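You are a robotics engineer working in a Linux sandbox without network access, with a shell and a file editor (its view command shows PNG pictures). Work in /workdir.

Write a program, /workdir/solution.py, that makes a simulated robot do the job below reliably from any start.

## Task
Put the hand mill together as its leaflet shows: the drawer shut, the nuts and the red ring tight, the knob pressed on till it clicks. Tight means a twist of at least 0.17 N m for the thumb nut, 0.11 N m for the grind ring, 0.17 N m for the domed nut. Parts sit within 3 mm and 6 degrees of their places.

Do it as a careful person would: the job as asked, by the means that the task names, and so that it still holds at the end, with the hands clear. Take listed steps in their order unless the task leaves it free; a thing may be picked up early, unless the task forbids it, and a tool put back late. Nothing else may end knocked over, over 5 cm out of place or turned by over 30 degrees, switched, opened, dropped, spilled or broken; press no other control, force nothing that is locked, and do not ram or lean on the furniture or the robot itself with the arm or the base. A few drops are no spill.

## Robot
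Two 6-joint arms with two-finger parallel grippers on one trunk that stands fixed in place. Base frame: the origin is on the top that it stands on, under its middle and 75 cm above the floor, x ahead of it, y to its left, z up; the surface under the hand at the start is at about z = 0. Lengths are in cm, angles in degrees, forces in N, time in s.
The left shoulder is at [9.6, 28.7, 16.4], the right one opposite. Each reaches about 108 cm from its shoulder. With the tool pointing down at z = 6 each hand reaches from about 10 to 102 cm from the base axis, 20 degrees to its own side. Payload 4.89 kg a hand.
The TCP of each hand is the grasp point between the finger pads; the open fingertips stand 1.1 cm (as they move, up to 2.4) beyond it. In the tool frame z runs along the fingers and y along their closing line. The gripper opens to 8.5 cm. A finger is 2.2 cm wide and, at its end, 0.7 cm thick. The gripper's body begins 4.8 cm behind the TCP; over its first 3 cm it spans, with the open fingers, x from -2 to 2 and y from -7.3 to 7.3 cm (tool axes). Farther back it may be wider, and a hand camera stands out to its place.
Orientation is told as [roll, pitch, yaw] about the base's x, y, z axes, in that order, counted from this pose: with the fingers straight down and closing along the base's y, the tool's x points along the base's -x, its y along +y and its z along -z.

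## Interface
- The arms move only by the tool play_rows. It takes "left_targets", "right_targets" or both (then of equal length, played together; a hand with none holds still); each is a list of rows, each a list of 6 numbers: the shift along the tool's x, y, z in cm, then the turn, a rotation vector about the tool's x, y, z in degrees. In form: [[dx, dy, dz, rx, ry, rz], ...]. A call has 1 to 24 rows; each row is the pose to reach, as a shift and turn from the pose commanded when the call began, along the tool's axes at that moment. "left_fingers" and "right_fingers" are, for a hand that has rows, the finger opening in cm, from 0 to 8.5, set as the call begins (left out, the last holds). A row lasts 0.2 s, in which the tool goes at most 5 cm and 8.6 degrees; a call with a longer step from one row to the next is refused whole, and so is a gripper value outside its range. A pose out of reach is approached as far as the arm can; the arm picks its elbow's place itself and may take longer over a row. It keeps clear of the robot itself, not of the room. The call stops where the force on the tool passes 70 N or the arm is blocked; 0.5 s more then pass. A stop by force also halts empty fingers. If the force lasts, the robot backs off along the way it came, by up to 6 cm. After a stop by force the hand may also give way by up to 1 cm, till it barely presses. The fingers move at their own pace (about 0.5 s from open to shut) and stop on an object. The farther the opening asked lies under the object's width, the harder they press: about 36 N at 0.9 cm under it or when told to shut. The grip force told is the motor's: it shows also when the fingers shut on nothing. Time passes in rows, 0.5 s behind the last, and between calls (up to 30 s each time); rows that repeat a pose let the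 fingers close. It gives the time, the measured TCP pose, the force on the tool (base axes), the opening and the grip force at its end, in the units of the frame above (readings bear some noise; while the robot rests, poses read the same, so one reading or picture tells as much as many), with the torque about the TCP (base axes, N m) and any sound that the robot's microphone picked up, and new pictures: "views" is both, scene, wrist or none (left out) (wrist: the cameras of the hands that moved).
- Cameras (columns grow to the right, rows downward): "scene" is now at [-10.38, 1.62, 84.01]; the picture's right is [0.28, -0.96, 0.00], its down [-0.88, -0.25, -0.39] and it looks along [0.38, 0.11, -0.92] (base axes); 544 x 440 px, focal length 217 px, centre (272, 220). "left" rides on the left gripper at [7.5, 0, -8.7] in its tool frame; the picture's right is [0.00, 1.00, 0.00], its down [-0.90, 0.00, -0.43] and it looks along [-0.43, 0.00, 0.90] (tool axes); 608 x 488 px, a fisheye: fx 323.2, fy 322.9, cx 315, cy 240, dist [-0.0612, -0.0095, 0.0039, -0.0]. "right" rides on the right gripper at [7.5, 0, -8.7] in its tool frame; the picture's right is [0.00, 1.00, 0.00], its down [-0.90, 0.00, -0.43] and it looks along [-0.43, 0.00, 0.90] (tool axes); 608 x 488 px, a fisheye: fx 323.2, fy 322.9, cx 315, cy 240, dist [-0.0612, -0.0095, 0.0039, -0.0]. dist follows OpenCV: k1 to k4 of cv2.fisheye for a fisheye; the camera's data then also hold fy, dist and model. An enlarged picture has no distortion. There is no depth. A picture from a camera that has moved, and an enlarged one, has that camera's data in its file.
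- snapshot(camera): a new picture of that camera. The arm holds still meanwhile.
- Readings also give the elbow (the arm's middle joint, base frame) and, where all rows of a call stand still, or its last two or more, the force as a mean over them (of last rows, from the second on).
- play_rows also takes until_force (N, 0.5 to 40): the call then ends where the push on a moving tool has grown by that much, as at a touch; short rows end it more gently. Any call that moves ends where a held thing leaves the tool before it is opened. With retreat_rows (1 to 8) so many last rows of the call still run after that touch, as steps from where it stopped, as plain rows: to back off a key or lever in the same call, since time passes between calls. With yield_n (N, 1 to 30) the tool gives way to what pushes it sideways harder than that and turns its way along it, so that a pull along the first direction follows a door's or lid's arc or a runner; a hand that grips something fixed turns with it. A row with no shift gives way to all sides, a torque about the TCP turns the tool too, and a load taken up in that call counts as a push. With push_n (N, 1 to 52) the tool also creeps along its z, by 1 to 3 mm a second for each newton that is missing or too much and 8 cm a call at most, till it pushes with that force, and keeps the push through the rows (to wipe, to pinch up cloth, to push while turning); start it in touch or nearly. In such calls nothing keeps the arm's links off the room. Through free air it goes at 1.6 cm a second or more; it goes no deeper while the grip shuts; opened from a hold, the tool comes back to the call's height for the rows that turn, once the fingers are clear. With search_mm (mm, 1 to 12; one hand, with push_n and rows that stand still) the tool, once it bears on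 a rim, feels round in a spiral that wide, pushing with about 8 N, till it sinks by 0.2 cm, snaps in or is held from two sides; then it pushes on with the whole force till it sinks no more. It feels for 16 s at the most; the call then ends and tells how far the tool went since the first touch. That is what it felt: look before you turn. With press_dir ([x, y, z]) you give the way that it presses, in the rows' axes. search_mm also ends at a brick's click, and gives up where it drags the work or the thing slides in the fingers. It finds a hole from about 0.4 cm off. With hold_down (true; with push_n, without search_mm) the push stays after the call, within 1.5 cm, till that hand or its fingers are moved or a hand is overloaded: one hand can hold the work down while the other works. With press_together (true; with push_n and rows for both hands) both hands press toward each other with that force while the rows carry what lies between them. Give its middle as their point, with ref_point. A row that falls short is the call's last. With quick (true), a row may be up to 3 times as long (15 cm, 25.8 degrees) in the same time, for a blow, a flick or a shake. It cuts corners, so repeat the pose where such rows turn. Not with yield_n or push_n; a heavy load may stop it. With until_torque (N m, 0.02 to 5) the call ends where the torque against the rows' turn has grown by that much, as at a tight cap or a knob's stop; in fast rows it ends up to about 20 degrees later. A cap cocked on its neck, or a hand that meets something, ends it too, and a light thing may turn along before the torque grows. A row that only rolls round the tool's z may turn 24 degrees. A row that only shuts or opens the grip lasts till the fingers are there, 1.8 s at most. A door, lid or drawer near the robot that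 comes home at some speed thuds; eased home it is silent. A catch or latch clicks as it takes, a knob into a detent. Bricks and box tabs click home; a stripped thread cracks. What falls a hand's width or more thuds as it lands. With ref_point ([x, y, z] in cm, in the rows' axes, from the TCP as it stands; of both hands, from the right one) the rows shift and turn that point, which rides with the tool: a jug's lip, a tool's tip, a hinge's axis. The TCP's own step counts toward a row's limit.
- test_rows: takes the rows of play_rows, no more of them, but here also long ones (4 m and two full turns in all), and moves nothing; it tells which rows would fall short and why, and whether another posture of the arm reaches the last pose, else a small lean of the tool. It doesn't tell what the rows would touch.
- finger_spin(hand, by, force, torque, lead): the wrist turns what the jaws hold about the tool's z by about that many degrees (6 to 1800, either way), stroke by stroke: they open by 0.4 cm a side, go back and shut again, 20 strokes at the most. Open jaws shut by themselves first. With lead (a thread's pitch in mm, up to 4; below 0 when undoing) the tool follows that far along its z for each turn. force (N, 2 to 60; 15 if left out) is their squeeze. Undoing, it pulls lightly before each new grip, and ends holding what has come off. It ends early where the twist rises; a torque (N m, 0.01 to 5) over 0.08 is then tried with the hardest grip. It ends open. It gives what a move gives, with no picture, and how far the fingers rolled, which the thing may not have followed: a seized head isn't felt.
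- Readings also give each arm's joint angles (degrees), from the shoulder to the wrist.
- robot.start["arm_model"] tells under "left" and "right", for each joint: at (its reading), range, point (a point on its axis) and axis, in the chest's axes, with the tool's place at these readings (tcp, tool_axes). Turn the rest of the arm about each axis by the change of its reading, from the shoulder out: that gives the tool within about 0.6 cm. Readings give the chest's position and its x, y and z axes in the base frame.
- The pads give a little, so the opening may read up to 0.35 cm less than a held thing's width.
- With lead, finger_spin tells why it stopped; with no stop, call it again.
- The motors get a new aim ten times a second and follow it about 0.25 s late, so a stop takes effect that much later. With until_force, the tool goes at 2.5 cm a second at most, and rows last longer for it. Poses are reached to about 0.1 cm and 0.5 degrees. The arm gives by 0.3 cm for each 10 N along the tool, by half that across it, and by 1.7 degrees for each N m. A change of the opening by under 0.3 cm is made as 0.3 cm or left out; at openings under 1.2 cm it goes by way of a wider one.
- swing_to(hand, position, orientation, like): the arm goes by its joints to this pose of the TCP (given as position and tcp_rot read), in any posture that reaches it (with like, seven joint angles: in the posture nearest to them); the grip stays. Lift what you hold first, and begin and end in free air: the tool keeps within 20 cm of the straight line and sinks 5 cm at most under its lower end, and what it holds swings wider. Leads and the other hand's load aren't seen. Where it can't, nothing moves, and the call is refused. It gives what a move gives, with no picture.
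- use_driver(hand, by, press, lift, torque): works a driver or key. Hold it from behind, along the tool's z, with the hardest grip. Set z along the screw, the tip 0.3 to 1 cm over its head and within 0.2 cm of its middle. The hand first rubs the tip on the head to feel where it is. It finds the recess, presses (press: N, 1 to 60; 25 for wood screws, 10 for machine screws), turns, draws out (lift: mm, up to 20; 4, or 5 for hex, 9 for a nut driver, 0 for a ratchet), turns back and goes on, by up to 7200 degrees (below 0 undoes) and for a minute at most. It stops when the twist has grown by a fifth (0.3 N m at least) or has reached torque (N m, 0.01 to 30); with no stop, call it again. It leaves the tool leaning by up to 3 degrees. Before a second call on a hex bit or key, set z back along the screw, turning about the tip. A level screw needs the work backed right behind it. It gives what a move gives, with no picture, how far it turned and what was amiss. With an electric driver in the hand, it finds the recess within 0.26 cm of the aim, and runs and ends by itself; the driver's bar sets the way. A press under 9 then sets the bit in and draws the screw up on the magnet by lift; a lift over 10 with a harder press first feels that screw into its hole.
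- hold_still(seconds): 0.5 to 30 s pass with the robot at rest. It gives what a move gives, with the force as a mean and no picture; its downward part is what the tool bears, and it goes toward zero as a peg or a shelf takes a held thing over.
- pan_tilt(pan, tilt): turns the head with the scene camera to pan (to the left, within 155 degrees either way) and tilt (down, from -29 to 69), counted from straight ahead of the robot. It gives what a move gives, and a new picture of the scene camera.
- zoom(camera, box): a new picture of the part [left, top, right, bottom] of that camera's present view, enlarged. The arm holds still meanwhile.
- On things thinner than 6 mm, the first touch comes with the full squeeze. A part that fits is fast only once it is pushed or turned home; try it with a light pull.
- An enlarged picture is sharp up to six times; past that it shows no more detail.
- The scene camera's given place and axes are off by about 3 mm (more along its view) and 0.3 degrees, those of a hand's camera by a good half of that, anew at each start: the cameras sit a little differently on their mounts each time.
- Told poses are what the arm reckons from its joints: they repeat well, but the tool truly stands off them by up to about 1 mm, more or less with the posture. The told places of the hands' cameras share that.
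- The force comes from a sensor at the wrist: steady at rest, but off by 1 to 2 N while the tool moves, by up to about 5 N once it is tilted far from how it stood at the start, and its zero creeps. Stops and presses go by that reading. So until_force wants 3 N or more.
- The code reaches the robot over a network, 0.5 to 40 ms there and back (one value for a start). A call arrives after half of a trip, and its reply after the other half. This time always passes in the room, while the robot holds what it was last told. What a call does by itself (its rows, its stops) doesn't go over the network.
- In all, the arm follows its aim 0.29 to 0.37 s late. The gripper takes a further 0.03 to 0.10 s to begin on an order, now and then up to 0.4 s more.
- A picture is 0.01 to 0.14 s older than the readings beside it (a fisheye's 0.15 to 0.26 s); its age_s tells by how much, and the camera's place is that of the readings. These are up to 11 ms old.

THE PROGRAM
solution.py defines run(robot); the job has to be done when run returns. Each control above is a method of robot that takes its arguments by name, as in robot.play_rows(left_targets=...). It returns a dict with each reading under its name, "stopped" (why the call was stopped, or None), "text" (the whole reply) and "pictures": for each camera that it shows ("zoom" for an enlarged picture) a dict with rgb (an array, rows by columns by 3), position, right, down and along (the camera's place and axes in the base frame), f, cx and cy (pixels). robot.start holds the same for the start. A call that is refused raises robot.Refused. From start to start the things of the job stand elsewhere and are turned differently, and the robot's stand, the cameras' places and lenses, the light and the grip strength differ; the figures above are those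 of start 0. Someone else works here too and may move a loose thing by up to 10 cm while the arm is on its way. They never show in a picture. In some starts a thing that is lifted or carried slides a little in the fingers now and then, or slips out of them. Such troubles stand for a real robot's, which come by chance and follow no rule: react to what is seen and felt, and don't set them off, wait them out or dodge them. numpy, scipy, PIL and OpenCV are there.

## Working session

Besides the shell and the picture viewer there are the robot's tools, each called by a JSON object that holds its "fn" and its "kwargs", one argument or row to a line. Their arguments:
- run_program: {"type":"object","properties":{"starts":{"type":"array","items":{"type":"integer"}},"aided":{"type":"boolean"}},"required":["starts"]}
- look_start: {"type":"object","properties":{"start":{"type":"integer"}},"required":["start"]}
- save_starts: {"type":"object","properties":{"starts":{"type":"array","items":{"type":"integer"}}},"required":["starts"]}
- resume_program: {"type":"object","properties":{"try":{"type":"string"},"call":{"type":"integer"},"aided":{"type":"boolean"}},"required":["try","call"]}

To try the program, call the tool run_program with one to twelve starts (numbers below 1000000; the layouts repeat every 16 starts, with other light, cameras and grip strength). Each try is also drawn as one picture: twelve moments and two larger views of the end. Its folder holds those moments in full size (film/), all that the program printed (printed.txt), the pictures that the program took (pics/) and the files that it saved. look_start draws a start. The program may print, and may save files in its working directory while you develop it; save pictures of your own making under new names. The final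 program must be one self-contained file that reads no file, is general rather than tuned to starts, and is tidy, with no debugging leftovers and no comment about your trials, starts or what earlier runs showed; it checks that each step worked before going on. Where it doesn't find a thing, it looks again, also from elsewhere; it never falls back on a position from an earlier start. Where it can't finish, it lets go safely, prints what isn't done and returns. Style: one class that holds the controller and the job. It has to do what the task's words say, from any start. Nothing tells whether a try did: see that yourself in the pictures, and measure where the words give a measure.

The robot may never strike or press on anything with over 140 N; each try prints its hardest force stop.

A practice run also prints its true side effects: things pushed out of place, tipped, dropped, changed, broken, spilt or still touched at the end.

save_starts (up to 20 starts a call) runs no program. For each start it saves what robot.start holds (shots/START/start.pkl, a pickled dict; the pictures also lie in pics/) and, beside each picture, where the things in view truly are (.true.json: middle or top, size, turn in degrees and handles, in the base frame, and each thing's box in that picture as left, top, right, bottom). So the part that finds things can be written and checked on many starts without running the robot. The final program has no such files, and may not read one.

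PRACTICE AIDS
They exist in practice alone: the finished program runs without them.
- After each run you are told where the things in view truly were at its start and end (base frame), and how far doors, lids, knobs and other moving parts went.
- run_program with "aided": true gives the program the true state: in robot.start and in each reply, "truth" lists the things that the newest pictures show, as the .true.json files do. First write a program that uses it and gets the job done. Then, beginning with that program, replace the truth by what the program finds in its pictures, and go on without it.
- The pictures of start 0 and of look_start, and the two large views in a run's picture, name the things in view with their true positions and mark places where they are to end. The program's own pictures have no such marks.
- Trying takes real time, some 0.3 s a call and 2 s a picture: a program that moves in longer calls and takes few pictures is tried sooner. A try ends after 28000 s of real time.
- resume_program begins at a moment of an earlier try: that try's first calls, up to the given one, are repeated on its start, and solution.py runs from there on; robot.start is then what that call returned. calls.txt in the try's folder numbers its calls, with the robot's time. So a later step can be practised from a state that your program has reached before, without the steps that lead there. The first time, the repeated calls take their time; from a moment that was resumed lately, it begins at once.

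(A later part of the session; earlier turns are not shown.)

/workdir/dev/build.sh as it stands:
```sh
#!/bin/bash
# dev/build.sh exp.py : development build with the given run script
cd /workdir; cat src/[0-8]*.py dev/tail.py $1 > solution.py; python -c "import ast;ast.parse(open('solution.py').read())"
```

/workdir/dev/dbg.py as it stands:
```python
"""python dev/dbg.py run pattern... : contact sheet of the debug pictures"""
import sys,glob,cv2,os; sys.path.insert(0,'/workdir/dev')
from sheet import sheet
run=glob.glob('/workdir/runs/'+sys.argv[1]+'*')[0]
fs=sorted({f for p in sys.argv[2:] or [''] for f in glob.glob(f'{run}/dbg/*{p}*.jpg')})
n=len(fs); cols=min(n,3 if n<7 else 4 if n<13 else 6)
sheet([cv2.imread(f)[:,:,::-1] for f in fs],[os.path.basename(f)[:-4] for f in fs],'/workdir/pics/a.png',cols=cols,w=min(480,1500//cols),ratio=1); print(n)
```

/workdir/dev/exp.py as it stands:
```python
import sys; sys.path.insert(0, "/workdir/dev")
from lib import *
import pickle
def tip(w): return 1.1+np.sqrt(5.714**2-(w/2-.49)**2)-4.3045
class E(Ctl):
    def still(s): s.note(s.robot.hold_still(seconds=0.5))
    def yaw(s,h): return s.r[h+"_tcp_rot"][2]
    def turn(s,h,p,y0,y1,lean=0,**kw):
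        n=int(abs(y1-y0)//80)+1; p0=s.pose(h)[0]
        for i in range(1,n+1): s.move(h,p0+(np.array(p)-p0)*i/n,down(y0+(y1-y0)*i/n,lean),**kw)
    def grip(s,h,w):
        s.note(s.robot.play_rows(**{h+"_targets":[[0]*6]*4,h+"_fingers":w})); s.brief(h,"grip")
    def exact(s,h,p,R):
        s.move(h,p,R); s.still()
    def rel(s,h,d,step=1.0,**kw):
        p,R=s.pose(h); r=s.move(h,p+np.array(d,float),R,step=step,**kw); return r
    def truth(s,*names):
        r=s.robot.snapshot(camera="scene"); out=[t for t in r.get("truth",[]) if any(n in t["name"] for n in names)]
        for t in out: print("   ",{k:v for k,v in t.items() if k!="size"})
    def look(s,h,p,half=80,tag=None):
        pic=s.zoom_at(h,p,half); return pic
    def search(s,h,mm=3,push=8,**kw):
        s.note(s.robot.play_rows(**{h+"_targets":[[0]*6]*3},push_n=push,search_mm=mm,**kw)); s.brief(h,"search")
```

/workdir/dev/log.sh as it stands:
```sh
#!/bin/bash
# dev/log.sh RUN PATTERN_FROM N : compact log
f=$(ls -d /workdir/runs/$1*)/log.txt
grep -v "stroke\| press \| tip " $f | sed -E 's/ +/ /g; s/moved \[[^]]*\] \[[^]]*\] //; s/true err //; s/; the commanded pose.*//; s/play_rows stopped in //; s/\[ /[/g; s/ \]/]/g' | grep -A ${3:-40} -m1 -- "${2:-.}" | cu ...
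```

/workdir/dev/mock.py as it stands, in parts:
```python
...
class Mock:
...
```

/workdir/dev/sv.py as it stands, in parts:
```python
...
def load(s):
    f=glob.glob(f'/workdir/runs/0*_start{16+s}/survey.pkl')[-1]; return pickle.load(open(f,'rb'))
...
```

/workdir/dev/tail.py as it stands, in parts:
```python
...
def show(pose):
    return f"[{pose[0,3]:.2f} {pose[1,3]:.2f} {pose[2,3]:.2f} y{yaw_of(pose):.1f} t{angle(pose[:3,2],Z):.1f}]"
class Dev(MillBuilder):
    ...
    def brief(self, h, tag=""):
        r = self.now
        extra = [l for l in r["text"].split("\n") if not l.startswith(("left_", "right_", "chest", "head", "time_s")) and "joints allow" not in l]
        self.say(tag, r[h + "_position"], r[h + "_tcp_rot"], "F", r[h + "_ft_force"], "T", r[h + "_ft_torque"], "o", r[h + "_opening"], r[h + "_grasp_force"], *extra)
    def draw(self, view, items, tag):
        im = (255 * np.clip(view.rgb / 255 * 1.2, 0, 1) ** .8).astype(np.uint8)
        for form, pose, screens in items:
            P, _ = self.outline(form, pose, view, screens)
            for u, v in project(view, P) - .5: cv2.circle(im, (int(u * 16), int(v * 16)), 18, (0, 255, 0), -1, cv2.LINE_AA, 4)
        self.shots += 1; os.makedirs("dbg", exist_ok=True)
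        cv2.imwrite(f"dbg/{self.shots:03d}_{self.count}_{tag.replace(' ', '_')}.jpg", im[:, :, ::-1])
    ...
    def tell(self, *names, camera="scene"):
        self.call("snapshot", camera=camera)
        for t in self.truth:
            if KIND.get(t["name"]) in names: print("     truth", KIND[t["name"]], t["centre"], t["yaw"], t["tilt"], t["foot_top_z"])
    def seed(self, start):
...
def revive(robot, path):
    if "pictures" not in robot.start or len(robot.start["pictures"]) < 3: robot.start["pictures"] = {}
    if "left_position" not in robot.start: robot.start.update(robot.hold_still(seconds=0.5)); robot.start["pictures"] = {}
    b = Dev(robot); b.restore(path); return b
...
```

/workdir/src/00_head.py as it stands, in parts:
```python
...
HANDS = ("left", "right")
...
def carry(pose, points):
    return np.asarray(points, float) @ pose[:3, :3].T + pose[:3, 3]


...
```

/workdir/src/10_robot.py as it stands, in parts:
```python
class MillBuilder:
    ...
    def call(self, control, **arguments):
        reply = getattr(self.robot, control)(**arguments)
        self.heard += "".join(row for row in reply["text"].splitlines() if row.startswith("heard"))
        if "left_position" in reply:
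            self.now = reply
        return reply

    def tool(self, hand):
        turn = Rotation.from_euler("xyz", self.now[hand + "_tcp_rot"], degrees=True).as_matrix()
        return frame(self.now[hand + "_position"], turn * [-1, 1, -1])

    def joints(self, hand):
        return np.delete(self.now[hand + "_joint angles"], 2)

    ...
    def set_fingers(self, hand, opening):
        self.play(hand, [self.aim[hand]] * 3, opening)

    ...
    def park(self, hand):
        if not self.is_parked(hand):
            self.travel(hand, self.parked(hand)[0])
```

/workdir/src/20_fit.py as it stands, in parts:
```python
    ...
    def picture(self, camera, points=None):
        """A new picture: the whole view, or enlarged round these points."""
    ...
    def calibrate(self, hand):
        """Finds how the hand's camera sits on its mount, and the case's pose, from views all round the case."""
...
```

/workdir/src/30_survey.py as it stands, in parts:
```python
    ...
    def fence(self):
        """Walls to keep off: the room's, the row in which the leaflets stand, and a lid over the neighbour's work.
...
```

```bash
cd /workdir; dev/log.sh 036_start14 "." 40 200; echo ------; dev/log.sh 036_start11 "STEP 16" 45 200
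```

```text
#0 0s/0 STEP 0 find the workplace
#5 6s/6 candidates case [38.78 22.26 -0.00 y-84.8 t0.0] 0.28 [60.30 4.79 -0.00 y-10.4 t0.0] 0.09 [20.51 20.51 -0.00 y-159.1 t0.0] 0.07
#5 6s/6 wide case [38.78 22.26 -0.00 y-84.8 t0.0] share 0.00 | [-0.18 0.04 0.04] yaw -174 tilt 0
#5 6s/8 candidates board [34.93 -6.47 0.00 y89.8 t0.0] 0.49 [15.58 20.44 0.00 y17.5 t0.0] 0.11 [35.77 -45.10 0.00 y37.1 t0.0] 0.06 [38.25 7.84 -0.00 y-62.9 t0.0] 0.05
#5 6s/8 wide board [34.93 -6.47 0.00 y89.8 t0.0] share 0.00 
#5 6s/8 candidates leaflet [61.65 20.73 13.21 y0.1 t60.0] 0.31
#5 6s/8 wide leaflet [61.65 20.73 13.21 y0.1 t60.0] share 0.00 
#15 28s/21 quarters [1.21 1.62 0.53 0.69]
#15 28s/21 calibrated case [38.66 22.33 0.00 y5.7 t0.0] share 0.69 | [-0.06 -0.03 0.04] yaw -174 tilt 0
trying again: the right hand does not get round the case
trying again: the right hand has no clear way
trying again: the right hand has no clear way
trying again: the right hand has no clear way
trying again: the right hand has no clear way
trying again: the right hand has no clear way
trying again: the right hand has no clear way
trying again: the right hand has no clear way
trying again: the right hand has no clear way
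trying again: the right hand has no clear way
#56 90s/42 END
------
#560 1303s/813 STEP 16 screw the domed nut tight
#560 1303s/815 shift dome right -135 [11.98 -2.79 2.51 y-123.7 t135.0] [37.31 -3.45 2.88 y180.0 t135.0]
#565 1321s/821 last look dome [11.17 -4.16 1.70 y26.3 t180.0] share 0.45 | [-0.07 -0.04 0.05] yaw -149 tilt 0
#571 1329s/826 in hand dome [11.14 -4.26 8.27 y-123.5 t179.5] share 0.46 | [-0.04 -0.03 -0.02] yaw -149 tilt 0
#580 1350s/837 judge dome 2 r [39.54 -3.55 0.35 y-12.0 t35.4] score 0.49 lead 0.17 colour 0.25 | [-0.44 0.13 0.16] yaw 90 tilt 90
#582 1354s/840 candidates dome [38.81 -3.10 0.00 y0.0 t0.0] 0.19
#587 1365s/847 judge dome 2 r [38.91 -3.12 1.77 y-3.1 t132.0] score 0.30 lead 0.23 colour 0.38 | [0.13 -0.15 -0.] yaw 90 tilt 90
#589 1369s/849 candidates dome [40.09 -3.93 -0.00 y0.0 t0.0] 0.17 [43.52 14.53 0.00 y-0.0 t0.0] 0.16 [43.68 12.98 -0.00 y-0.0 t0.0] 0.14 [38.72 -3.67 -0.00 y0.0 t0.0] 0.11
#594 1380s/856 judge dome 2 r [39.36 -3.99 -0.00 y-13.4 t0.0] score 0.49 lead 0.02 colour 0.32 | [-0.36 0.09 0.35] yaw 90 tilt 90
#599 1392s/863 judge dome 2 r [43.58 13.32 1.38 y90.4 t98.7] score 0.05 lead 0.12 colour 0.00 | [-5.42 -17.23 -0.05] yaw 90 tilt 90
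#604 1403s/870 judge dome 2 r [44.24 12.11 0.93 y90.3 t70.5] score 0.16 lead 0.26 colour 0.00 | [-6.04 -16.02 -0.01] yaw 90 tilt 90
#609 1416s/877 judge dome 2 r [39.32 -4.13 1.70 y-30.8 t180.0] score 0.32 lead 0.04 colour 0.28 | [-0.32 0.23 0.35] yaw 90 tilt 90
#630 1482s/906 candidates dome [39.32 -3.72 0.00 y-0.0 t0.0] 0.32 [7.29 50.00 -0.00 y-0.0 t0.0] 0.31 [5.52 50.00 -0.00 y-0.0 t0.0] 0.29 [49.37 -35.00 -0.00 y0.0 t0.0] 0.29
#635 1495s/913 judge dome 2 r [39.37 -4.00 -0.00 y-160.0 t0.0] score 0.48 lead 0.17 colour 0.29 | [-0.37 0.1 0.35] yaw 90 tilt 90
#641 1510s/921 judge dome 2 l [8.03 47.85 1.66 y-161.5 t101.1] score 0.16 lead 0.35 colour -0.03 | [31.24 -52.54 -0.3] yaw 90 tilt 90
#646 1521s/927 judge dome 2 l [5.40 49.51 1.38 y0.0 t100.0] score 0.00 lead 1.00 colour -0.09 | [33.6 -52.58 -0.03] yaw 90 tilt 90
#652 1535s/934 judge dome 2 r [49.26 -35.94 1.77 y-93.6 t104.5] score 0.13 lead 0.01 colour 0.16 | [-9.44 31.99 -0.36] yaw 90 tilt 90
#666 1573s/954 candidates dome [39.09 -3.63 0.00 y-0.0 t0.0] 0.28 [14.21 51.23 -0.00 y0.0 t0.0] 0.18 [45.56 -34.22 -0.00 y-0.0 t0.0] 0.17 [45.46 9.55 0.00 y0.0 t0.0] 0.17
#670 1582s/960 judge dome 2 l [39.50 -4.44 0.51 y-151.4 t38.4] score 0.45 lead 0.04 colour 0.31 | [-0.25 0.07 0.03] yaw 90 tilt 90
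#676 1600s/969 judge dome 2 r [13.18 50.34 1.06 y175.3 t65.8] score 0.19 lead 0.12 colour -0.06 | [25.76 -55.02 -0.21] yaw 90 tilt 90
#681 1614s/976 judge dome 2 r [44.60 -33.41 0.77 y89.4 t73.3] score 0.79 lead 0.74 colour 0.03 | [-6.41 29.52 0.18] yaw 90 tilt 90
#685 1626s/984 judge dome 2 r [44.74 10.74 1.07 y90.2 t74.5] score 1.10 lead 0.63 colour -0.00 | [-6.56 -14.64 -0.1] yaw 90 tilt 90
trying again: the dome is nowhere to be seen
#691 1635s/989 candidates dome [45.87 12.90 0.00 y0.0 t0.0] 0.22 [38.78 -3.14 0.00 y-0.0 t0.0] 0.18
#696 1649s/997 judge dome 2 r [46.76 11.47 0.90 y-94.0 t70.8] score 0.33 lead 0.07 colour -0.00 | [-6.96 -15.43 0.02] yaw 90 tilt 90
#700 1656s/1002 judge dome 2 r [39.96 -3.67 0.44 y-69.7 t42.9] score 0.47 lead 0.05 colour 0.32 | [-0.41 -0.03 0.13] yaw 90 tilt 90
#703 1666s/1007 candidates dome [39.92 -3.98 -0.00 y-0.0 t0.0] 0.21 [43.14 11.88 0.00 y-0.0 t0.0] 0.16 [43.20 15.72 -0.00 y-0.0 t0.0] 0.15 [38.97 -3.44 0.00 y0.0 t0.0] 0.14
#707 1672s/1012 judge dome 2 l [39.23 -3.98 1.70 y-18.8 t180.0] score 0.32 lead 0.00 colour 0.30 | [-0.23 0.08 0.35] yaw 90 tilt 90
#712 1684s/1019 judge dome 2 l [43.23 11.89 0.98 y-95.8 t77.3] score -0.03 lead 6.50 colour 0.00 | [-3.4 -15.87 0.03] yaw 90 tilt 90
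#717 1696s/1026 judge dome 2 l [45.04 14.09 1.05 y-92.7 t95.2] score 0.05 lead 0.34 colour 0.00 | [-5.2 -18.03 0.23] yaw 90 tilt 90
#722 1709s/1032 judge dome 2 l [39.10 -3.11 0.43 y23.5 t41.3] score 0.40 lead 0.01 colour 0.27 | [-0.32 -0.28 0.13] yaw 90 tilt 90
#741 1767s/1058 candidates dome [6.17 49.94 -0.00 y-0.0 t0.0] 0.36 [39.31 -3.72 0.00 y-0.0 t0.0] 0.30 [24.09 -37.27 -0.00 y0.0 t0.0] 0.24 [-2.78 4.03 0.00 y-0.0 t0.0] 0.23
#749 1794s/1069 judge dome 2 l [5.57 48.59 1.70 y-138.1 t180.0] score 0.01 lead 1.00 colour -0.06 | [33.43 -52.49 0.35] yaw 90 tilt 90
#755 1812s/1079 judge dome 2 l [39.21 -4.37 0.39 y172.3 t43.8] score 0.41 lead 0.08 colour 0.28 | [-0.29 -0.11 0.2] yaw 90 tilt 90
#760 1827s/1088 judge dome 2 l [23.92 -36.75 0.36 y20.5 t38.0] score 0.30 lead 0.27 colour 0.32 | [14.89 33.34 0.17] yaw 90 tilt 90
#782 1914s/1140 candidates dome [45.44 10.01 0.00 y0.0 t0.0] 0.20 [39.78 -3.72 -0.00 y-0.0 t0.0] 0.19 [14.08 51.31 0.00 y-0.0 t0.0] 0.18 [45.59 -29.84 0.00 y0.0 t0.0] 0.18
#787 1929s/1149 judge dome 2 l [44.52 10.17 1.06 y90.3 t71.3] score 0.58 lead 0.48 colour 0.02 | [-6.33 -14.07 -0.13] yaw 90 tilt 90
#792 1941s/1155 judge dome 2 l [39.24 -4.36 0.39 y175.0 t44.8] score 0.41 lead 0.07 colour 0.25 | [-0.3 -0.14 0.21] yaw 90 tilt 90
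#797 1954s/1162 judge dome 2 l [12.76 51.55 1.54 y1.3 t91.5] score 0.29 lead 0.96 colour -0.03 | [26.22 -54.6 -0.32] yaw 90 tilt 90
#803 1971s/1170 judge dome 2 r [44.43 -31.03 1.29 y89.7 t72.8] score 0.51 lead 0.73 colour 0.18 | [-6.24 27.14 -0.34] yaw 90 tilt 90
trying again: the dome is nowhere to be seen
#809 1980s/1175 candidates dome [38.44 -3.19 0.00 y0.0 t0.0] 0.24 [45.98 12.51 -0.00 y-0.0 t0.0] 0.21
#814 1991s/1182 judge dome 2 r [38.71 -4.04 0.47 y107.1 t40.9] score 0.29 lead 0.00 colour 0.35 | [-0.24 -0.02 0.09] yaw 90 tilt 90
#819 2005s/1190 judge dome 2 r [44.80 11.16 0.82 y90.4 t73.4] score 0.52 lead 0.42 colour 0.01 | [-6.61 -15.07 0.14] yaw 90 tilt 90
#823 2017s/1196 candidates dome [45.43 9.01 0.00 y0.0 t0.0] 0.18 [45.27 14.69 0.00 y-0.0 t0.0] 0.18 [38.74 -3.52 0.00 y-0.0 t0.0] 0.13 [39.93 -4.23 -0.00 y-0.0 t0.0] 0.13
#827 2026s/1203 judge dome 2 l [44.46 10.01 1.38 y90.1 t71.7] score 0.62 lead 0.35 colour -0.00 | [-6.27 -13.91 -0.45] yaw 90 tilt 90
```

```bash
cd /workdir; grep "judge dome" runs/036_start11/log.txt | head -5 | cut -c1-200; grep -h "judge dome" runs/036_start{8,12}/log.txt runs/035_start0/log.txt | head | cut -c1-200;  ls runs/036_start11/dbg | grep -i dome | head -20
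```

```text
#139 391s/204 judge dome 2 l [11.03 -4.21 1.70 y26.3 t180.0] score 0.72 lead 0.18 colour 0.29 | true err [0.07 0.01 0.05] yaw -149 tilt 0
#145 411s/212 judge dome 2 l [7.34 48.18 1.42 y177.7 t98.9] score 0.13 lead 0.90 colour -0.04 | true err [  3.73 -53.22  -0.39] yaw -149 tilt 0
#150 423s/218 judge dome 2 l [8.07 49.83 1.30 y-0.1 t73.6] score 0.13 lead 0.06 colour -0.05 | true err [  3.03 -53.22  -0.64] yaw -149 tilt 0
#154 431s/224 judge dome 2 l [9.44 51.42 1.22 y-0.0 t92.9] score 0.26 lead 0.63 colour 0.09 | true err [  1.66 -54.77  -0.28] yaw -149 tilt 0
#580 1350s/837 judge dome 2 r [39.54 -3.55 0.35 y-12.0 t35.4] score 0.49 lead 0.17 colour 0.25 | true err [-0.44  0.13  0.16] yaw 90 tilt 90
#129 345s/188 judge dome 2 r [34.19 -36.53 0.62 y18.6 t40.5] score 0.35 lead 0.12 colour 0.38 | true err [-3.97 20.65  1.03] yaw 61 tilt 0
#136 368s/197 judge dome 2 l [29.83 50.99 1.05 y0.8 t97.1] score 0.38 lead 0.01 colour -0.00 | true err [  0.56 -66.55   1.35] yaw 61 tilt 0
#142 385s/204 judge dome 2 r [54.36 -33.33 0.95 y89.3 t73.1] score 0.73 lead 0.55 colour -0.05 | true err [-24.77  16.94   1.1 ] yaw 61 tilt 0
#148 404s/212 judge dome 2 l [31.83 50.91 1.96 y-4.3 t98.7] score 0.72 lead 0.21 colour -0.00 | true err [ -1.36 -66.47   0.46] yaw 61 tilt 0
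#169 456s/245 judge dome 2 l [30.36 -16.42 1.40 y-47.3 t0.0] score 1.13 lead 0.25 colour 0.27 | true err [0.04 0.02 0.05] yaw 61 tilt 0
#117 311s/178 judge dome 2 l [31.61 -2.82 0.52 y-0.5 t38.8] score 0.87 lead 0.17 colour 0.27 | true err [ 0.09  0.05 -0.09] yaw 169 tilt 40
075_139_judge_dome.jpg
076_139_judge_dome.jpg
077_judge_dome.pkl
078_145_judge_dome.jpg
079_145_judge_dome.jpg
080_judge_dome.pkl
081_150_judge_dome.jpg
082_150_judge_dome.jpg
083_judge_dome.pkl
084_154_judge_dome.jpg
085_154_judge_dome.jpg
086_judge_dome.pkl
231_565_last_look_dome.jpg
232_last_look_dome.pkl
233_571_in_hand_dome.jpg
234_in_hand_dome.pkl
235_580_judge_dome.jpg
236_580_judge_dome.jpg
237_judge_dome.pkl
239_587_judge_dome.jpggrep: runs/035_start0/log.txt: No such file or directory
```

```bash
cd /workdir; python dev/dbg.py 036_start11 075_139 076_139 231_565 233_571 235_580 236_580; cat dev/off.py
```

```text
6
"""offline access to the program's code"""
import glob,sys; sys.path.insert(0,'/workdir/dev')
exec("".join(open(f).read() for f in sorted(glob.glob('/workdir/src/[0-8]*.py')))+open('/workdir/dev/tail.py').read())
from sheet import sheet
def blank(cls=None):
    b=object.__new__(cls or Dev); b.things={}; b.load=dict.fromkeys(HANDS); b.walls=np.zeros((0,3)); b.mount={c:np.eye(4) for c in (*HANDS,'scene')}; b.now={'time_s':0}; return b
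b=blank()
def drawn(view,items,gain=1.25,r=18):
    im=(255*np.clip(view.rgb/255*gain,0,1)**.8).astype(np.uint8)
    for form,pose in items:
        for u,v in project(view,b.outline(form,pose,view)[0])-.5: cv2.circle(im,(int(u*16),int(v*16)),r,(0,255,0),-1,cv2.LINE_AA,4)
    return im
```

View /workdir/pics/a.png

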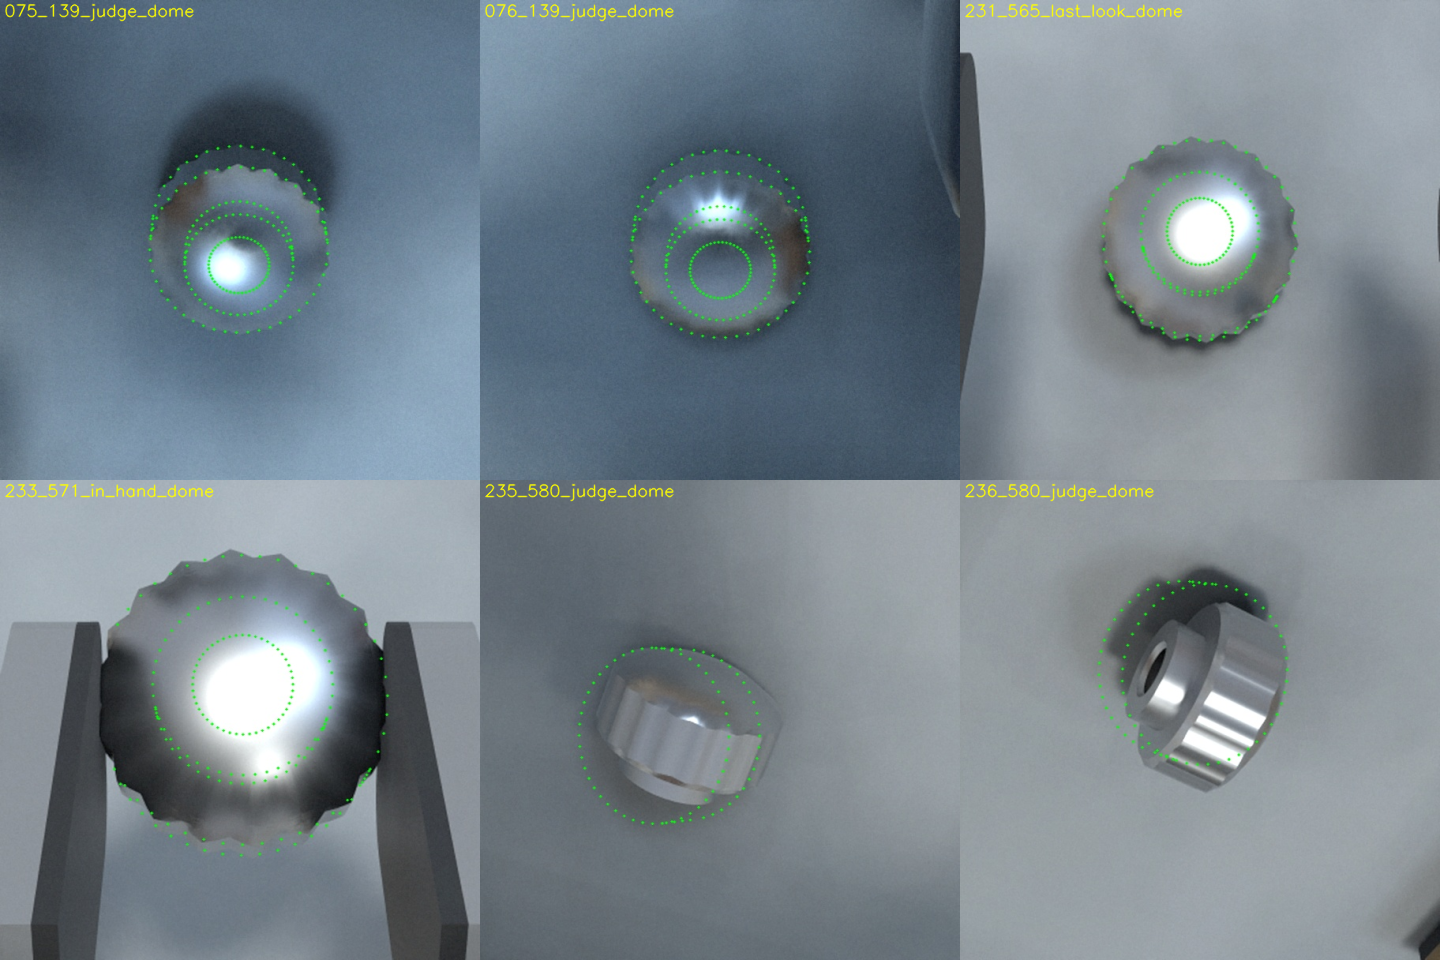

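```bash
cd /workdir; sed -n 14,40p runs/036_start14/calls.txt | cut -c1-220; ls runs/036_start14 runs/036_start14/dbg; cat dev/t19.py
```

```text
14 28.4 s play_rows
15 28.4 s zoom
16 35.4 s play_rows
17 36.6 s play_rows
18 42.2 s play_rows
19 45.3 s play_rows
20 45.3 s zoom
21 49.4 s play_rows
22 50.5 s play_rows
23 51.7 s play_rows
24 52.8 s play_rows
25 54.1 s play_rows
26 55.1 s play_rows
27 56.4 s play_rows
28 57.4 s play_rows
29 58.7 s play_rows
30 59.8 s play_rows
31 61.0 s play_rows
32 62.1 s play_rows
33 63.3 s play_rows
34 64.4 s play_rows
35 65.7 s play_rows
36 66.7 s play_rows
37 68.0 s play_rows
38 69.0 s play_rows
39 70.3 s play_rows
40 71.3 s play_rows
runs/036_start14:
calls.txt
dbg
film
film.png
log.txt
pics
printed.txt
solution.py
state_0.pkl

runs/036_start14/dbg:
001_5_wide_case.jpg
002_5_wide_case.jpg
003_5_wide_case.jpg
004_wide_case.pkl
005_5_wide_board.jpg
006_5_wide_board.jpg
007_5_wide_board.jpg
008_wide_board.pkl
009_5_wide_leaflet.jpg
010_5_wide_leaflet.jpg
011_5_wide_leaflet.jpg
012_wide_leaflet.pkl
013_15_calibrated_case.jpg
014_15_calibrated_case.jpg
015_15_calibrated_case.jpg
016_15_calibrated_case.jpg
017_15_calibrated_case.jpg
018_calibrated_case.pkl
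exec("".join(open(f).read() for f in sorted(__import__('glob').glob('/workdir/src/[0-8]*.py')))+open('/workdir/dev/tail.py').read())
from mock import Mock
s=int(sys.argv[1])
m=Mock(globals(),s); b=Dev(m)
for h in HANDS: b.park(h)
b.seed(s)
for t in json.load(open(f'/workdir/dev/truth/{s}.json')):
    k=KIND.get(t['name'])
    if k and t['tilt']>3 and k!='collar':
        n=min((x for x in b.things.values() if x.kind==k),key=lambda x:np.linalg.norm(x.pose[:3,3]-t['centre'])); n.pose=resting(k,t['tilt']*X,t['yaw']+180*(s==14),(*t['centre'][:2],t['foot_top_z'][0]))
b.bay=b.things['case'].pose; b.choose_crank_yaw(); print(b.crank_yaw)
def sp(p): return p and (p.hand,p.grip.lean,round(p.grip.cost,2),show(p.take),show(p.put@inverse(p.grip.pose)))
for name in sys.argv[2:]:
    d=b.things[name]
    for k in range(3):
        t0=time.time(); p=b.plan_seat(d); print(name,show(d.pose),'seat',sp(p),f"{time.time()-t0:.1f}s")
        if p: break
        t0=time.time(); p=b.imagine(d,b.plan_aside(d)); print('   aside',sp(p),f"{time.time()-t0:.1f}s")
        if not p: break
    if d.kind in THREADS: print(b.screwing_hands(name))
```

```bash
cd /workdir; cat > dev/t20.py <<'EOF'
exec("".join(open(f).read() for f in sorted(__import__('glob').glob('/workdir/src/[0-8]*.py')))+open('/workdir/dev/tail.py').read())
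from mock import Mock
for s in [int(x) for x in sys.argv[2:]][int(sys.argv[1])::2] or range(int(sys.argv[1]),16,2):
  for trial in range(1):
    m=Mock(globals(),s); b=Dev(m); b.trace=lambda *a:None; t0=time.time()
    for h in HANDS: b.park(h)
    b.seed(s); b.things={n:t for n,t in b.things.items() if n in('case','board','leaflet')}; b.right_edge=np.inf; b.fence()
    b.fit=lambda f,p,*a,**k:(p,1); b.agreement=lambda *a:[1]; b.say=lambda *a:None
    P=b.picture
    def pic(h,p=None): print("   ",h,b.joints(h).round(0),show(b.tool(h))); return P(h,p)
    b.picture=pic
    print('L',s)
    try:
        for h in HANDS: b.calibrate(h)
        for h in HANDS: b.park(h)
    except RuntimeError as e: print(e)
EOF
python dev/t20.py 0 14
```

```text
L 14
    left [  -3.   -7.  116.   95.   79. -144.] [42.60 25.66 19.92 y40.0 t162.0]
    left [ 14. -13. 121. 105.  94. -56.] [38.66 22.15 20.95 y110.0 t175.0]
    left [ 19. -35. 146. 135.  98.  18.] [31.86 22.30 19.19 y-180.0 t155.0]
    left [ 12. -15. 124. 108.  90.  82.] [38.25 21.32 20.91 y-110.0 t180.0]
    left [ 18.   3. 106.  93.  97. 159.] [42.60 18.94 19.92 y-40.0 t162.0]
    right [  51.   54.   29.   66.   87. -170.] [42.60 25.66 19.92 y40.0 t162.0]
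    right [ 51.  30.  73. 105.  86. 121.] [38.66 22.15 20.95 y110.0 t175.0]
    right [ 61.  21.  97. 137. 106.  39.] [32.27 20.00 19.19 y-160.0 t155.0]
    right [ 52.  30.  72. 102.  90. -18.] [38.25 21.32 20.91 y-110.0 t180.0]
    right [ 42.  30.  75. 102.  72. -98.] [42.60 18.94 19.92 y-40.0 t162.0]
```

```bash
cd /workdir; ls runs/036_start14/pics | head -30; cat runs/036_start14/pics/$(ls runs/036_start14/pics | grep json | tail -1); cat runs/036_start14/printed.txt | head
```

```text
000_left.json
000_left.png
000_right.json
000_right.png
000_scene.json
000_scene.png
003_scene.json
003_scene.png
004_left.json
004_left.png
005_right.json
005_right.png
008_zoom.json
008_zoom.png
010_zoom.json
010_zoom.png
013_zoom.json
013_zoom.png
015_zoom.json
015_zoom.png
018_zoom.json
018_zoom.png
025_zoom.json
025_zoom.png
{"position": [50.05, 31.95, 25.89], "right": [0.6438, -0.7652, -0.0044], "down": [-0.5534, -0.4696, 0.688], "along": [-0.5285, -0.4405, -0.7257], "f": 497.2, "cx": 288.4, "cy": 407.0, "age_s": 0.165}trying again: the right hand does not get round the case
trying again: the right hand has no clear way
trying again: the right hand has no clear way
trying again: the right hand has no clear way
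trying again: the right hand has no clear way
Stopped because the right hand has no clear way. Not done: find the workplace; find the parts; make room; put
trying again: the right hand has no clear way
trying again: the right hand has no clear way
trying again: the right hand has no clear way
trying again: the right hand has no clear way
```

```bash
cd /workdir; grep -n "spring" runs/036_start12/log.txt | cut -c1-220 | head -20; grep -n "" runs/036_start12/calls.txt | sed -n 140,156p; ls runs/036_start12/dbg | grep -i spring
```

```text
42:#117 311s/180 candidates spring [38.86 25.58 -0.00 y-0.0 t0.0] 0.43 [25.95 -2.49 -0.00 y-0.0 t0.0] 0.20 [33.53 -2.32 -0.00 y0.0 t0.0] 0.19 [33.77 -17.11 0.00 y0.0 t0.0] 0.19
43:#122 327s/186 judge spring 2 l [38.81 25.62 -0.00 y174.8 t0.0] score 1.19 lead 0.42 colour 0.53 | true err [ 0.09 -0.02  0.  ] yaw -156 tilt 0
52:#143 393s/351 spot [33.35 29.51 0.00 y-179.3 t0.0] [('spring', True), ('case', True)] []
53:#143 393s/351 shift spring left 0 [38.81 25.62 2.65 y174.8 t180.0] [48.35 8.51 2.65 y160.0 t180.0]
54:#145 427s/356 last look spring [38.91 25.61 -0.00 y174.8 t0.0] share 0.50 moved [ 0.1  -0.02 -0.  ] [-0. -0.  0.] | true err [-0.01 -0.01  0.  ] yaw -156 tilt 0
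55:trying again: the spring was missed
87:Stopped because there is no room to push the drawer. Not done: shut the drawer; put the spindle in; put the cone in; put the burr in; put the hopper in; put the bridge in; screw the first nut tight; screw the second n
140:140 392.1 s play_rows
141:141 393.2 s pan_tilt
142:142 393.2 s snapshot
143:143 393.3 s snapshot
144:144 426.8 s play_rows
145:145 426.8 s zoom
146:146 428.4 s play_rows
147:147 430.3 s play_rows
148:148 431.8 s play_rows
149:149 433.3 s play_rows
150:150 435.4 s play_rows
151:151 436.8 s play_rows
152:152 437.9 s play_rows
153:153 471.4 s play_rows
154:154 471.4 s zoom
155:155 472.8 s play_rows
156:156 475.3 s play_rows
071_122_judge_spring.jpg
072_122_judge_spring.jpg
073_judge_spring.pkl
078_145_last_look_spring.jpg
079_last_look_spring.pkl
```

```bash
cd /workdir; cat > dev/e10.py <<'EOF'
def run(robot):
    b = revive(robot, '036_start12/state_2.pkl'); h = 'left'
    for k in HANDS: b.aim[k] = b.tool(k)
    b.brief(h, 'start')
    b.set_fingers(h, 0); b.brief(h, 'shut')
    b.call('hold_still', seconds=1); b.brief(h, 'shut')
    v = b.picture(h, carry(b.tool(h), [(-1,-1,2),(1,1,3)])); b.draw(v, [], 'spring')
    b.tell('spring', camera=h)
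EOF
dev/build.sh dev/e10.py
```

```text
(no output)
```

{"fn": "resume_program", "kwargs": {
  "try": "036_start12",
  "call": 147,
  "aided": true
}}

```text
start 12: the program ran to its end; ended at 433 s after 4 calls; force stops 0; side effects: none; picture: runs/038_start12/film.png
truly, at the start (base frame, cm): mill case middle [21.1, 30.3, 6.9], turned 144.0 degrees; grounds drawer middle [26.0, 51.2, 1.9], turned 108.0 degrees; mill spindle middle [40.3, 0.5, 6.8], turned -90.0 degrees; cone burr middle [48.0, 41.1, 0.9], turned 31.0 degrees; ring burr middle [46.6, 53.1, 0.9], turned -75.0 degrees; bean hopper middle [11.1, 61.5, 2.1], turned -113.0 degrees; bearing bridge middle [39.9, 61.2, 0.9], turned 174.0 degrees; mill spring middle [38.9, 25.6, 0.6], turned -156.0 degrees; spring collar middle [41.9, 39.8, 0.4], turned -175.0 degrees; mill crank middle [47.7, 21.9, 1.1], turned -71.0 degrees; thumb nut middle [32.0, 14.6, 2.1], turned 31.0 degrees; thumb nut middle [21.0, 1.3, 0.7], turned -41.0 degrees; grind ring middle [45.4, -3.8, 0.7], turned -21.0 degrees; domed nut middle [31.7, -3.3, 1.1], turned 169.0 degrees; crank knob middle [24.9, -4.2, 1.5], turned -83.0 degrees; hand mill leaflet middle [64.1, 33.9, 13.3], turned -90.0 degrees
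truly, at the end (base frame, cm): mill case middle [21.7, 31.3, 6.9], turned 151.0 degrees; grounds drawer middle [26.0, 51.2, 1.9], turned 108.0 degrees; mill spindle middle [40.3, 0.5, 6.8], turned -90.0 degrees; cone burr middle [48.0, 41.1, 0.9], turned 31.0 degrees; ring burr middle [46.6, 53.1, 0.9], turned -75.0 degrees; bean hopper middle [11.1, 61.5, 2.1], turned -113.0 degrees; bearing bridge middle [39.9, 61.2, 0.9], turned 174.0 degrees; mill spring middle [30.9, 25.3, 0.6], turned -160.0 degrees; spring collar middle [41.9, 39.8, 0.4], turned -175.0 degrees; mill crank middle [47.7, 21.9, 1.1], turned -71.0 degrees; thumb nut middle [32.0, 14.6, 2.1], turned 31.0 degrees; thumb nut middle [21.0, 1.3, 0.7], turned -41.0 degrees; grind ring middle [45.4, -3.8, 0.7], turned -21.0 degrees; domed nut middle [31.7, -3.3, 1.1], turned 169.0 degrees; crank knob middle [24.9, -4.2, 1.5], turned -83.0 degrees; mill parts board middle [34.8, 8.5, 1.1], turned -90.0 degrees
#122 430s/19 start [38.95, 25.62, 2.68] [-0.2, -0.2, -5.5] F [0.8, 0.3, 0.6] T [-0.04, 0.11, 0.01] o 3.05 0.0
#123 432s/19 shut [38.95, 25.62, 2.68] [-0.2, -0.2, -5.5] F [0.9, 0.2, 0.5] T [-0.03, 0.13, 0.01] o 0.0 31.2
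#124 433s/19 shut [38.95, 25.62, 2.68] [-0.2, -0.2, -5.5] F [1.1, 0.2, 0.4] T [-0.03, 0.15, 0.0] o 0.0 31.0
     truth spring [30.9, 25.3, 0.6] -160.0 0 [0.0, 1.2]
```

```bash
cd /workdir; python - <<'EOF'
exec(open('dev/off.py').read())
for f in sorted(glob.glob('runs/036_start12/dbg/*.pkl'))[:34]:
    d=pickle.load(open(f,'rb')); T=d.get('truth') or []
    c=[(t['centre'],t['yaw']) for t in T if t['name']=='mill case']; s=[t['centre'] for t in T if t['name']=='mill spring']
    print(os.path.basename(f),c,s)
EOF
sed -n 1,12p runs/036_start12/log.txt | cut -c1-200; grep -n "STOP\|NOTE" runs/036_start12/log.txt | head | cut -c1-250
```

```text
004_wide_case.pkl [([21.1, 30.3, 6.9], 144.0)] [[38.9, 25.6, 0.6]]
008_wide_board.pkl [([21.1, 30.3, 6.9], 144.0)] [[38.9, 25.6, 0.6]]
012_wide_leaflet.pkl [([21.1, 30.3, 6.9], 144.0)] [[38.9, 25.6, 0.6]]
018_calibrated_case.pkl [([21.1, 30.3, 6.9], 144.0)] [[38.9, 25.6, 0.6]]
024_calibrated_case.pkl [([21.1, 30.3, 6.9], 144.0)] [[38.9, 25.6, 0.6]]
026_openness_[0.05_0.07_0.71]_case.pkl [([21.1, 30.3, 6.9], 144.0)] [[38.9, 25.6, 0.6]]
028_openness_[0.26_0.25_0.07]_case.pkl [([21.1, 30.3, 6.9], 144.0)] [[38.9, 25.6, 0.6]]
029_tiles.pkl [] []
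032_judge_spindle.pkl [([21.1, 30.3, 6.9], 144.0)] [[38.9, 25.6, 0.6]]
035_judge_drawer.pkl [([21.1, 30.3, 6.9], 144.0)] [[38.9, 25.6, 0.6]]
037_judge_drawer.pkl [([21.1, 30.3, 6.9], 144.0)] [[38.9, 25.6, 0.6]]
040_judge_hopper.pkl [([21.1, 30.3, 6.9], 144.0)] [[38.9, 25.6, 0.6]]
043_judge_ring.pkl [([21.1, 30.3, 6.9], 144.0)] [[38.9, 25.6, 0.6]]
046_judge_bridge.pkl [([21.1, 30.3, 6.9], 144.0)] [[38.9, 25.6, 0.6]]
049_judge_crank.pkl [([21.1, 30.3, 6.9], 144.0)] [[38.9, 25.6, 0.6]]
052_judge_burr.pkl [([21.1, 30.3, 6.9], 144.0)] [[38.9, 25.6, 0.6]]
055_judge_knob.pkl [([21.1, 30.3, 6.9], 144.0)] [[38.9, 25.6, 0.6]]
058_judge_first_nut.pkl [([21.1, 30.3, 6.9], 144.0)] [[38.9, 25.6, 0.6]]
061_judge_second_nut.pkl [([21.1, 30.3, 6.9], 144.0)] [[38.9, 25.6, 0.6]]
064_judge_collar.pkl [([21.1, 30.3, 6.9], 144.0)] [[38.9, 25.6, 0.6]]
067_judge_cone.pkl [([21.1, 30.3, 6.9], 144.0)] [[38.9, 25.6, 0.6]]
070_judge_dome.pkl [([21.1, 30.3, 6.9], 144.0)] [[38.9, 25.6, 0.6]]
073_judge_spring.pkl [([21.1, 30.3, 6.9], 144.0)] [[38.9, 25.6, 0.6]]
075_last_look_case.pkl [([21.1, 30.3, 6.9], 144.0)] [[38.9, 25.6, 0.6]]
077_in_hand_case.pkl [([21.6, 30.7, 13.0], 145.0)] [[38.9, 25.6, 0.6]]
079_last_look_spring.pkl [([21.7, 31.3, 6.9], 151.0)] [[38.9, 25.6, 0.6]]
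081_last_look_case.pkl [([21.7, 31.3, 6.9], 151.0)] [[30.9, 25.3, 0.6]]
083_in_hand_case.pkl [([22.1, 31.7, 13.2], 153.0)] [[30.9, 25.3, 0.6]]
085_last_look_case.pkl [([22.2, 32.6, 6.9], 155.0)] [[30.9, 25.3, 0.6]]
087_in_hand_case.pkl [([22.7, 32.9, 13.2], 158.0)] [[30.9, 25.3, 0.6]]
089_mill_case.pkl [([33.4, 29.0, 7.5], -172.0)] [[30.9, 24.3, 0.6]]
091_last_look_drawer.pkl [([33.4, 29.0, 7.5], -172.0)] []
093_in_hand_drawer.pkl [([33.4, 29.0, 7.5], -172.0)] []
095_mill_case.pkl [([33.4, 29.0, 7.5], -172.0)] []
#0 0s/0 STEP 0 find the workplace
#5 6s/7 candidates case [20.52 31.02 0.00 y-37.0 t0.0] 0.23 [23.73 52.97 -0.00 y119.9 t0.0] 0.10 [57.15 27.12 0.00 y-37.9 t0.0] 0.10 [59.46 39.79 0.00 y49.3 t0.0] 0.08
#5 6s/7 wide case [20.52 31.02 0.00 y-37.0 t0.0] share 0.00 moved [0. 0. 0.] [-0. -0. -0.] | true err [ 0.58 -0.72  0.04] yaw 144 tilt 0
#5 6s/9 candidates board [34.69 8.28 0.01 y89.9 t0.0] 0.49 [30.60 -39.03 -0.00 y172.7 t0.0] 0.14 [20.03 45.29 0.00 y-107.6 t0.0] 0.13
#5 6s/9 wide board [34.69 8.28 0.01 y89.9 t0.0] share 0.00 moved [0. 0. 0.] [0. 0. 0.] 
#5 6s/9 candidates leaflet [62.11 33.86 13.20 y-0.1 t60.0] 0.30 [62.12 -14.07 13.20 y-0.4 t60.0] 0.16 [49.32 9.57 13.21 y-0.1 t60.0] 0.08
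#5 6s/9 wide leaflet [62.11 33.86 13.20 y-0.1 t60.0] share 0.00 moved [0. 0. 0.] [-0.  0. -0.] 
#16 32s/23 quarters [1.29 0.77 0.7  0.52]
#16 32s/23 calibrated case [21.05 30.22 0.04 y-36.2 t0.1] share 0.70 moved [ 0.53 -0.8   0.04] [-0.04  0.05  0.84] | true err [ 0.04  0.08 -0.  ] yaw 144 tilt 0
#30 79s/45 quarters [1.09 0.78 0.72 0.53]
#30 79s/45 calibrated case [21.14 30.32 0.03 y-36.2 t0.0] share 0.72 moved [ 0.09  0.1  -0.01] [ 0.05 -0.02  0.  ] | true err [-0.04 -0.01  0.01] yaw 144 tilt 0
#32 83s/47 openness [0.05 0.07 0.71] case [21.14 30.32 0.03 y-36.2 t0.0] share 0.00 moved [0. 0. 0.] [0. 0. 0.] | true err [-0.04 -0.01  0.01] yaw 144 tilt 0
```

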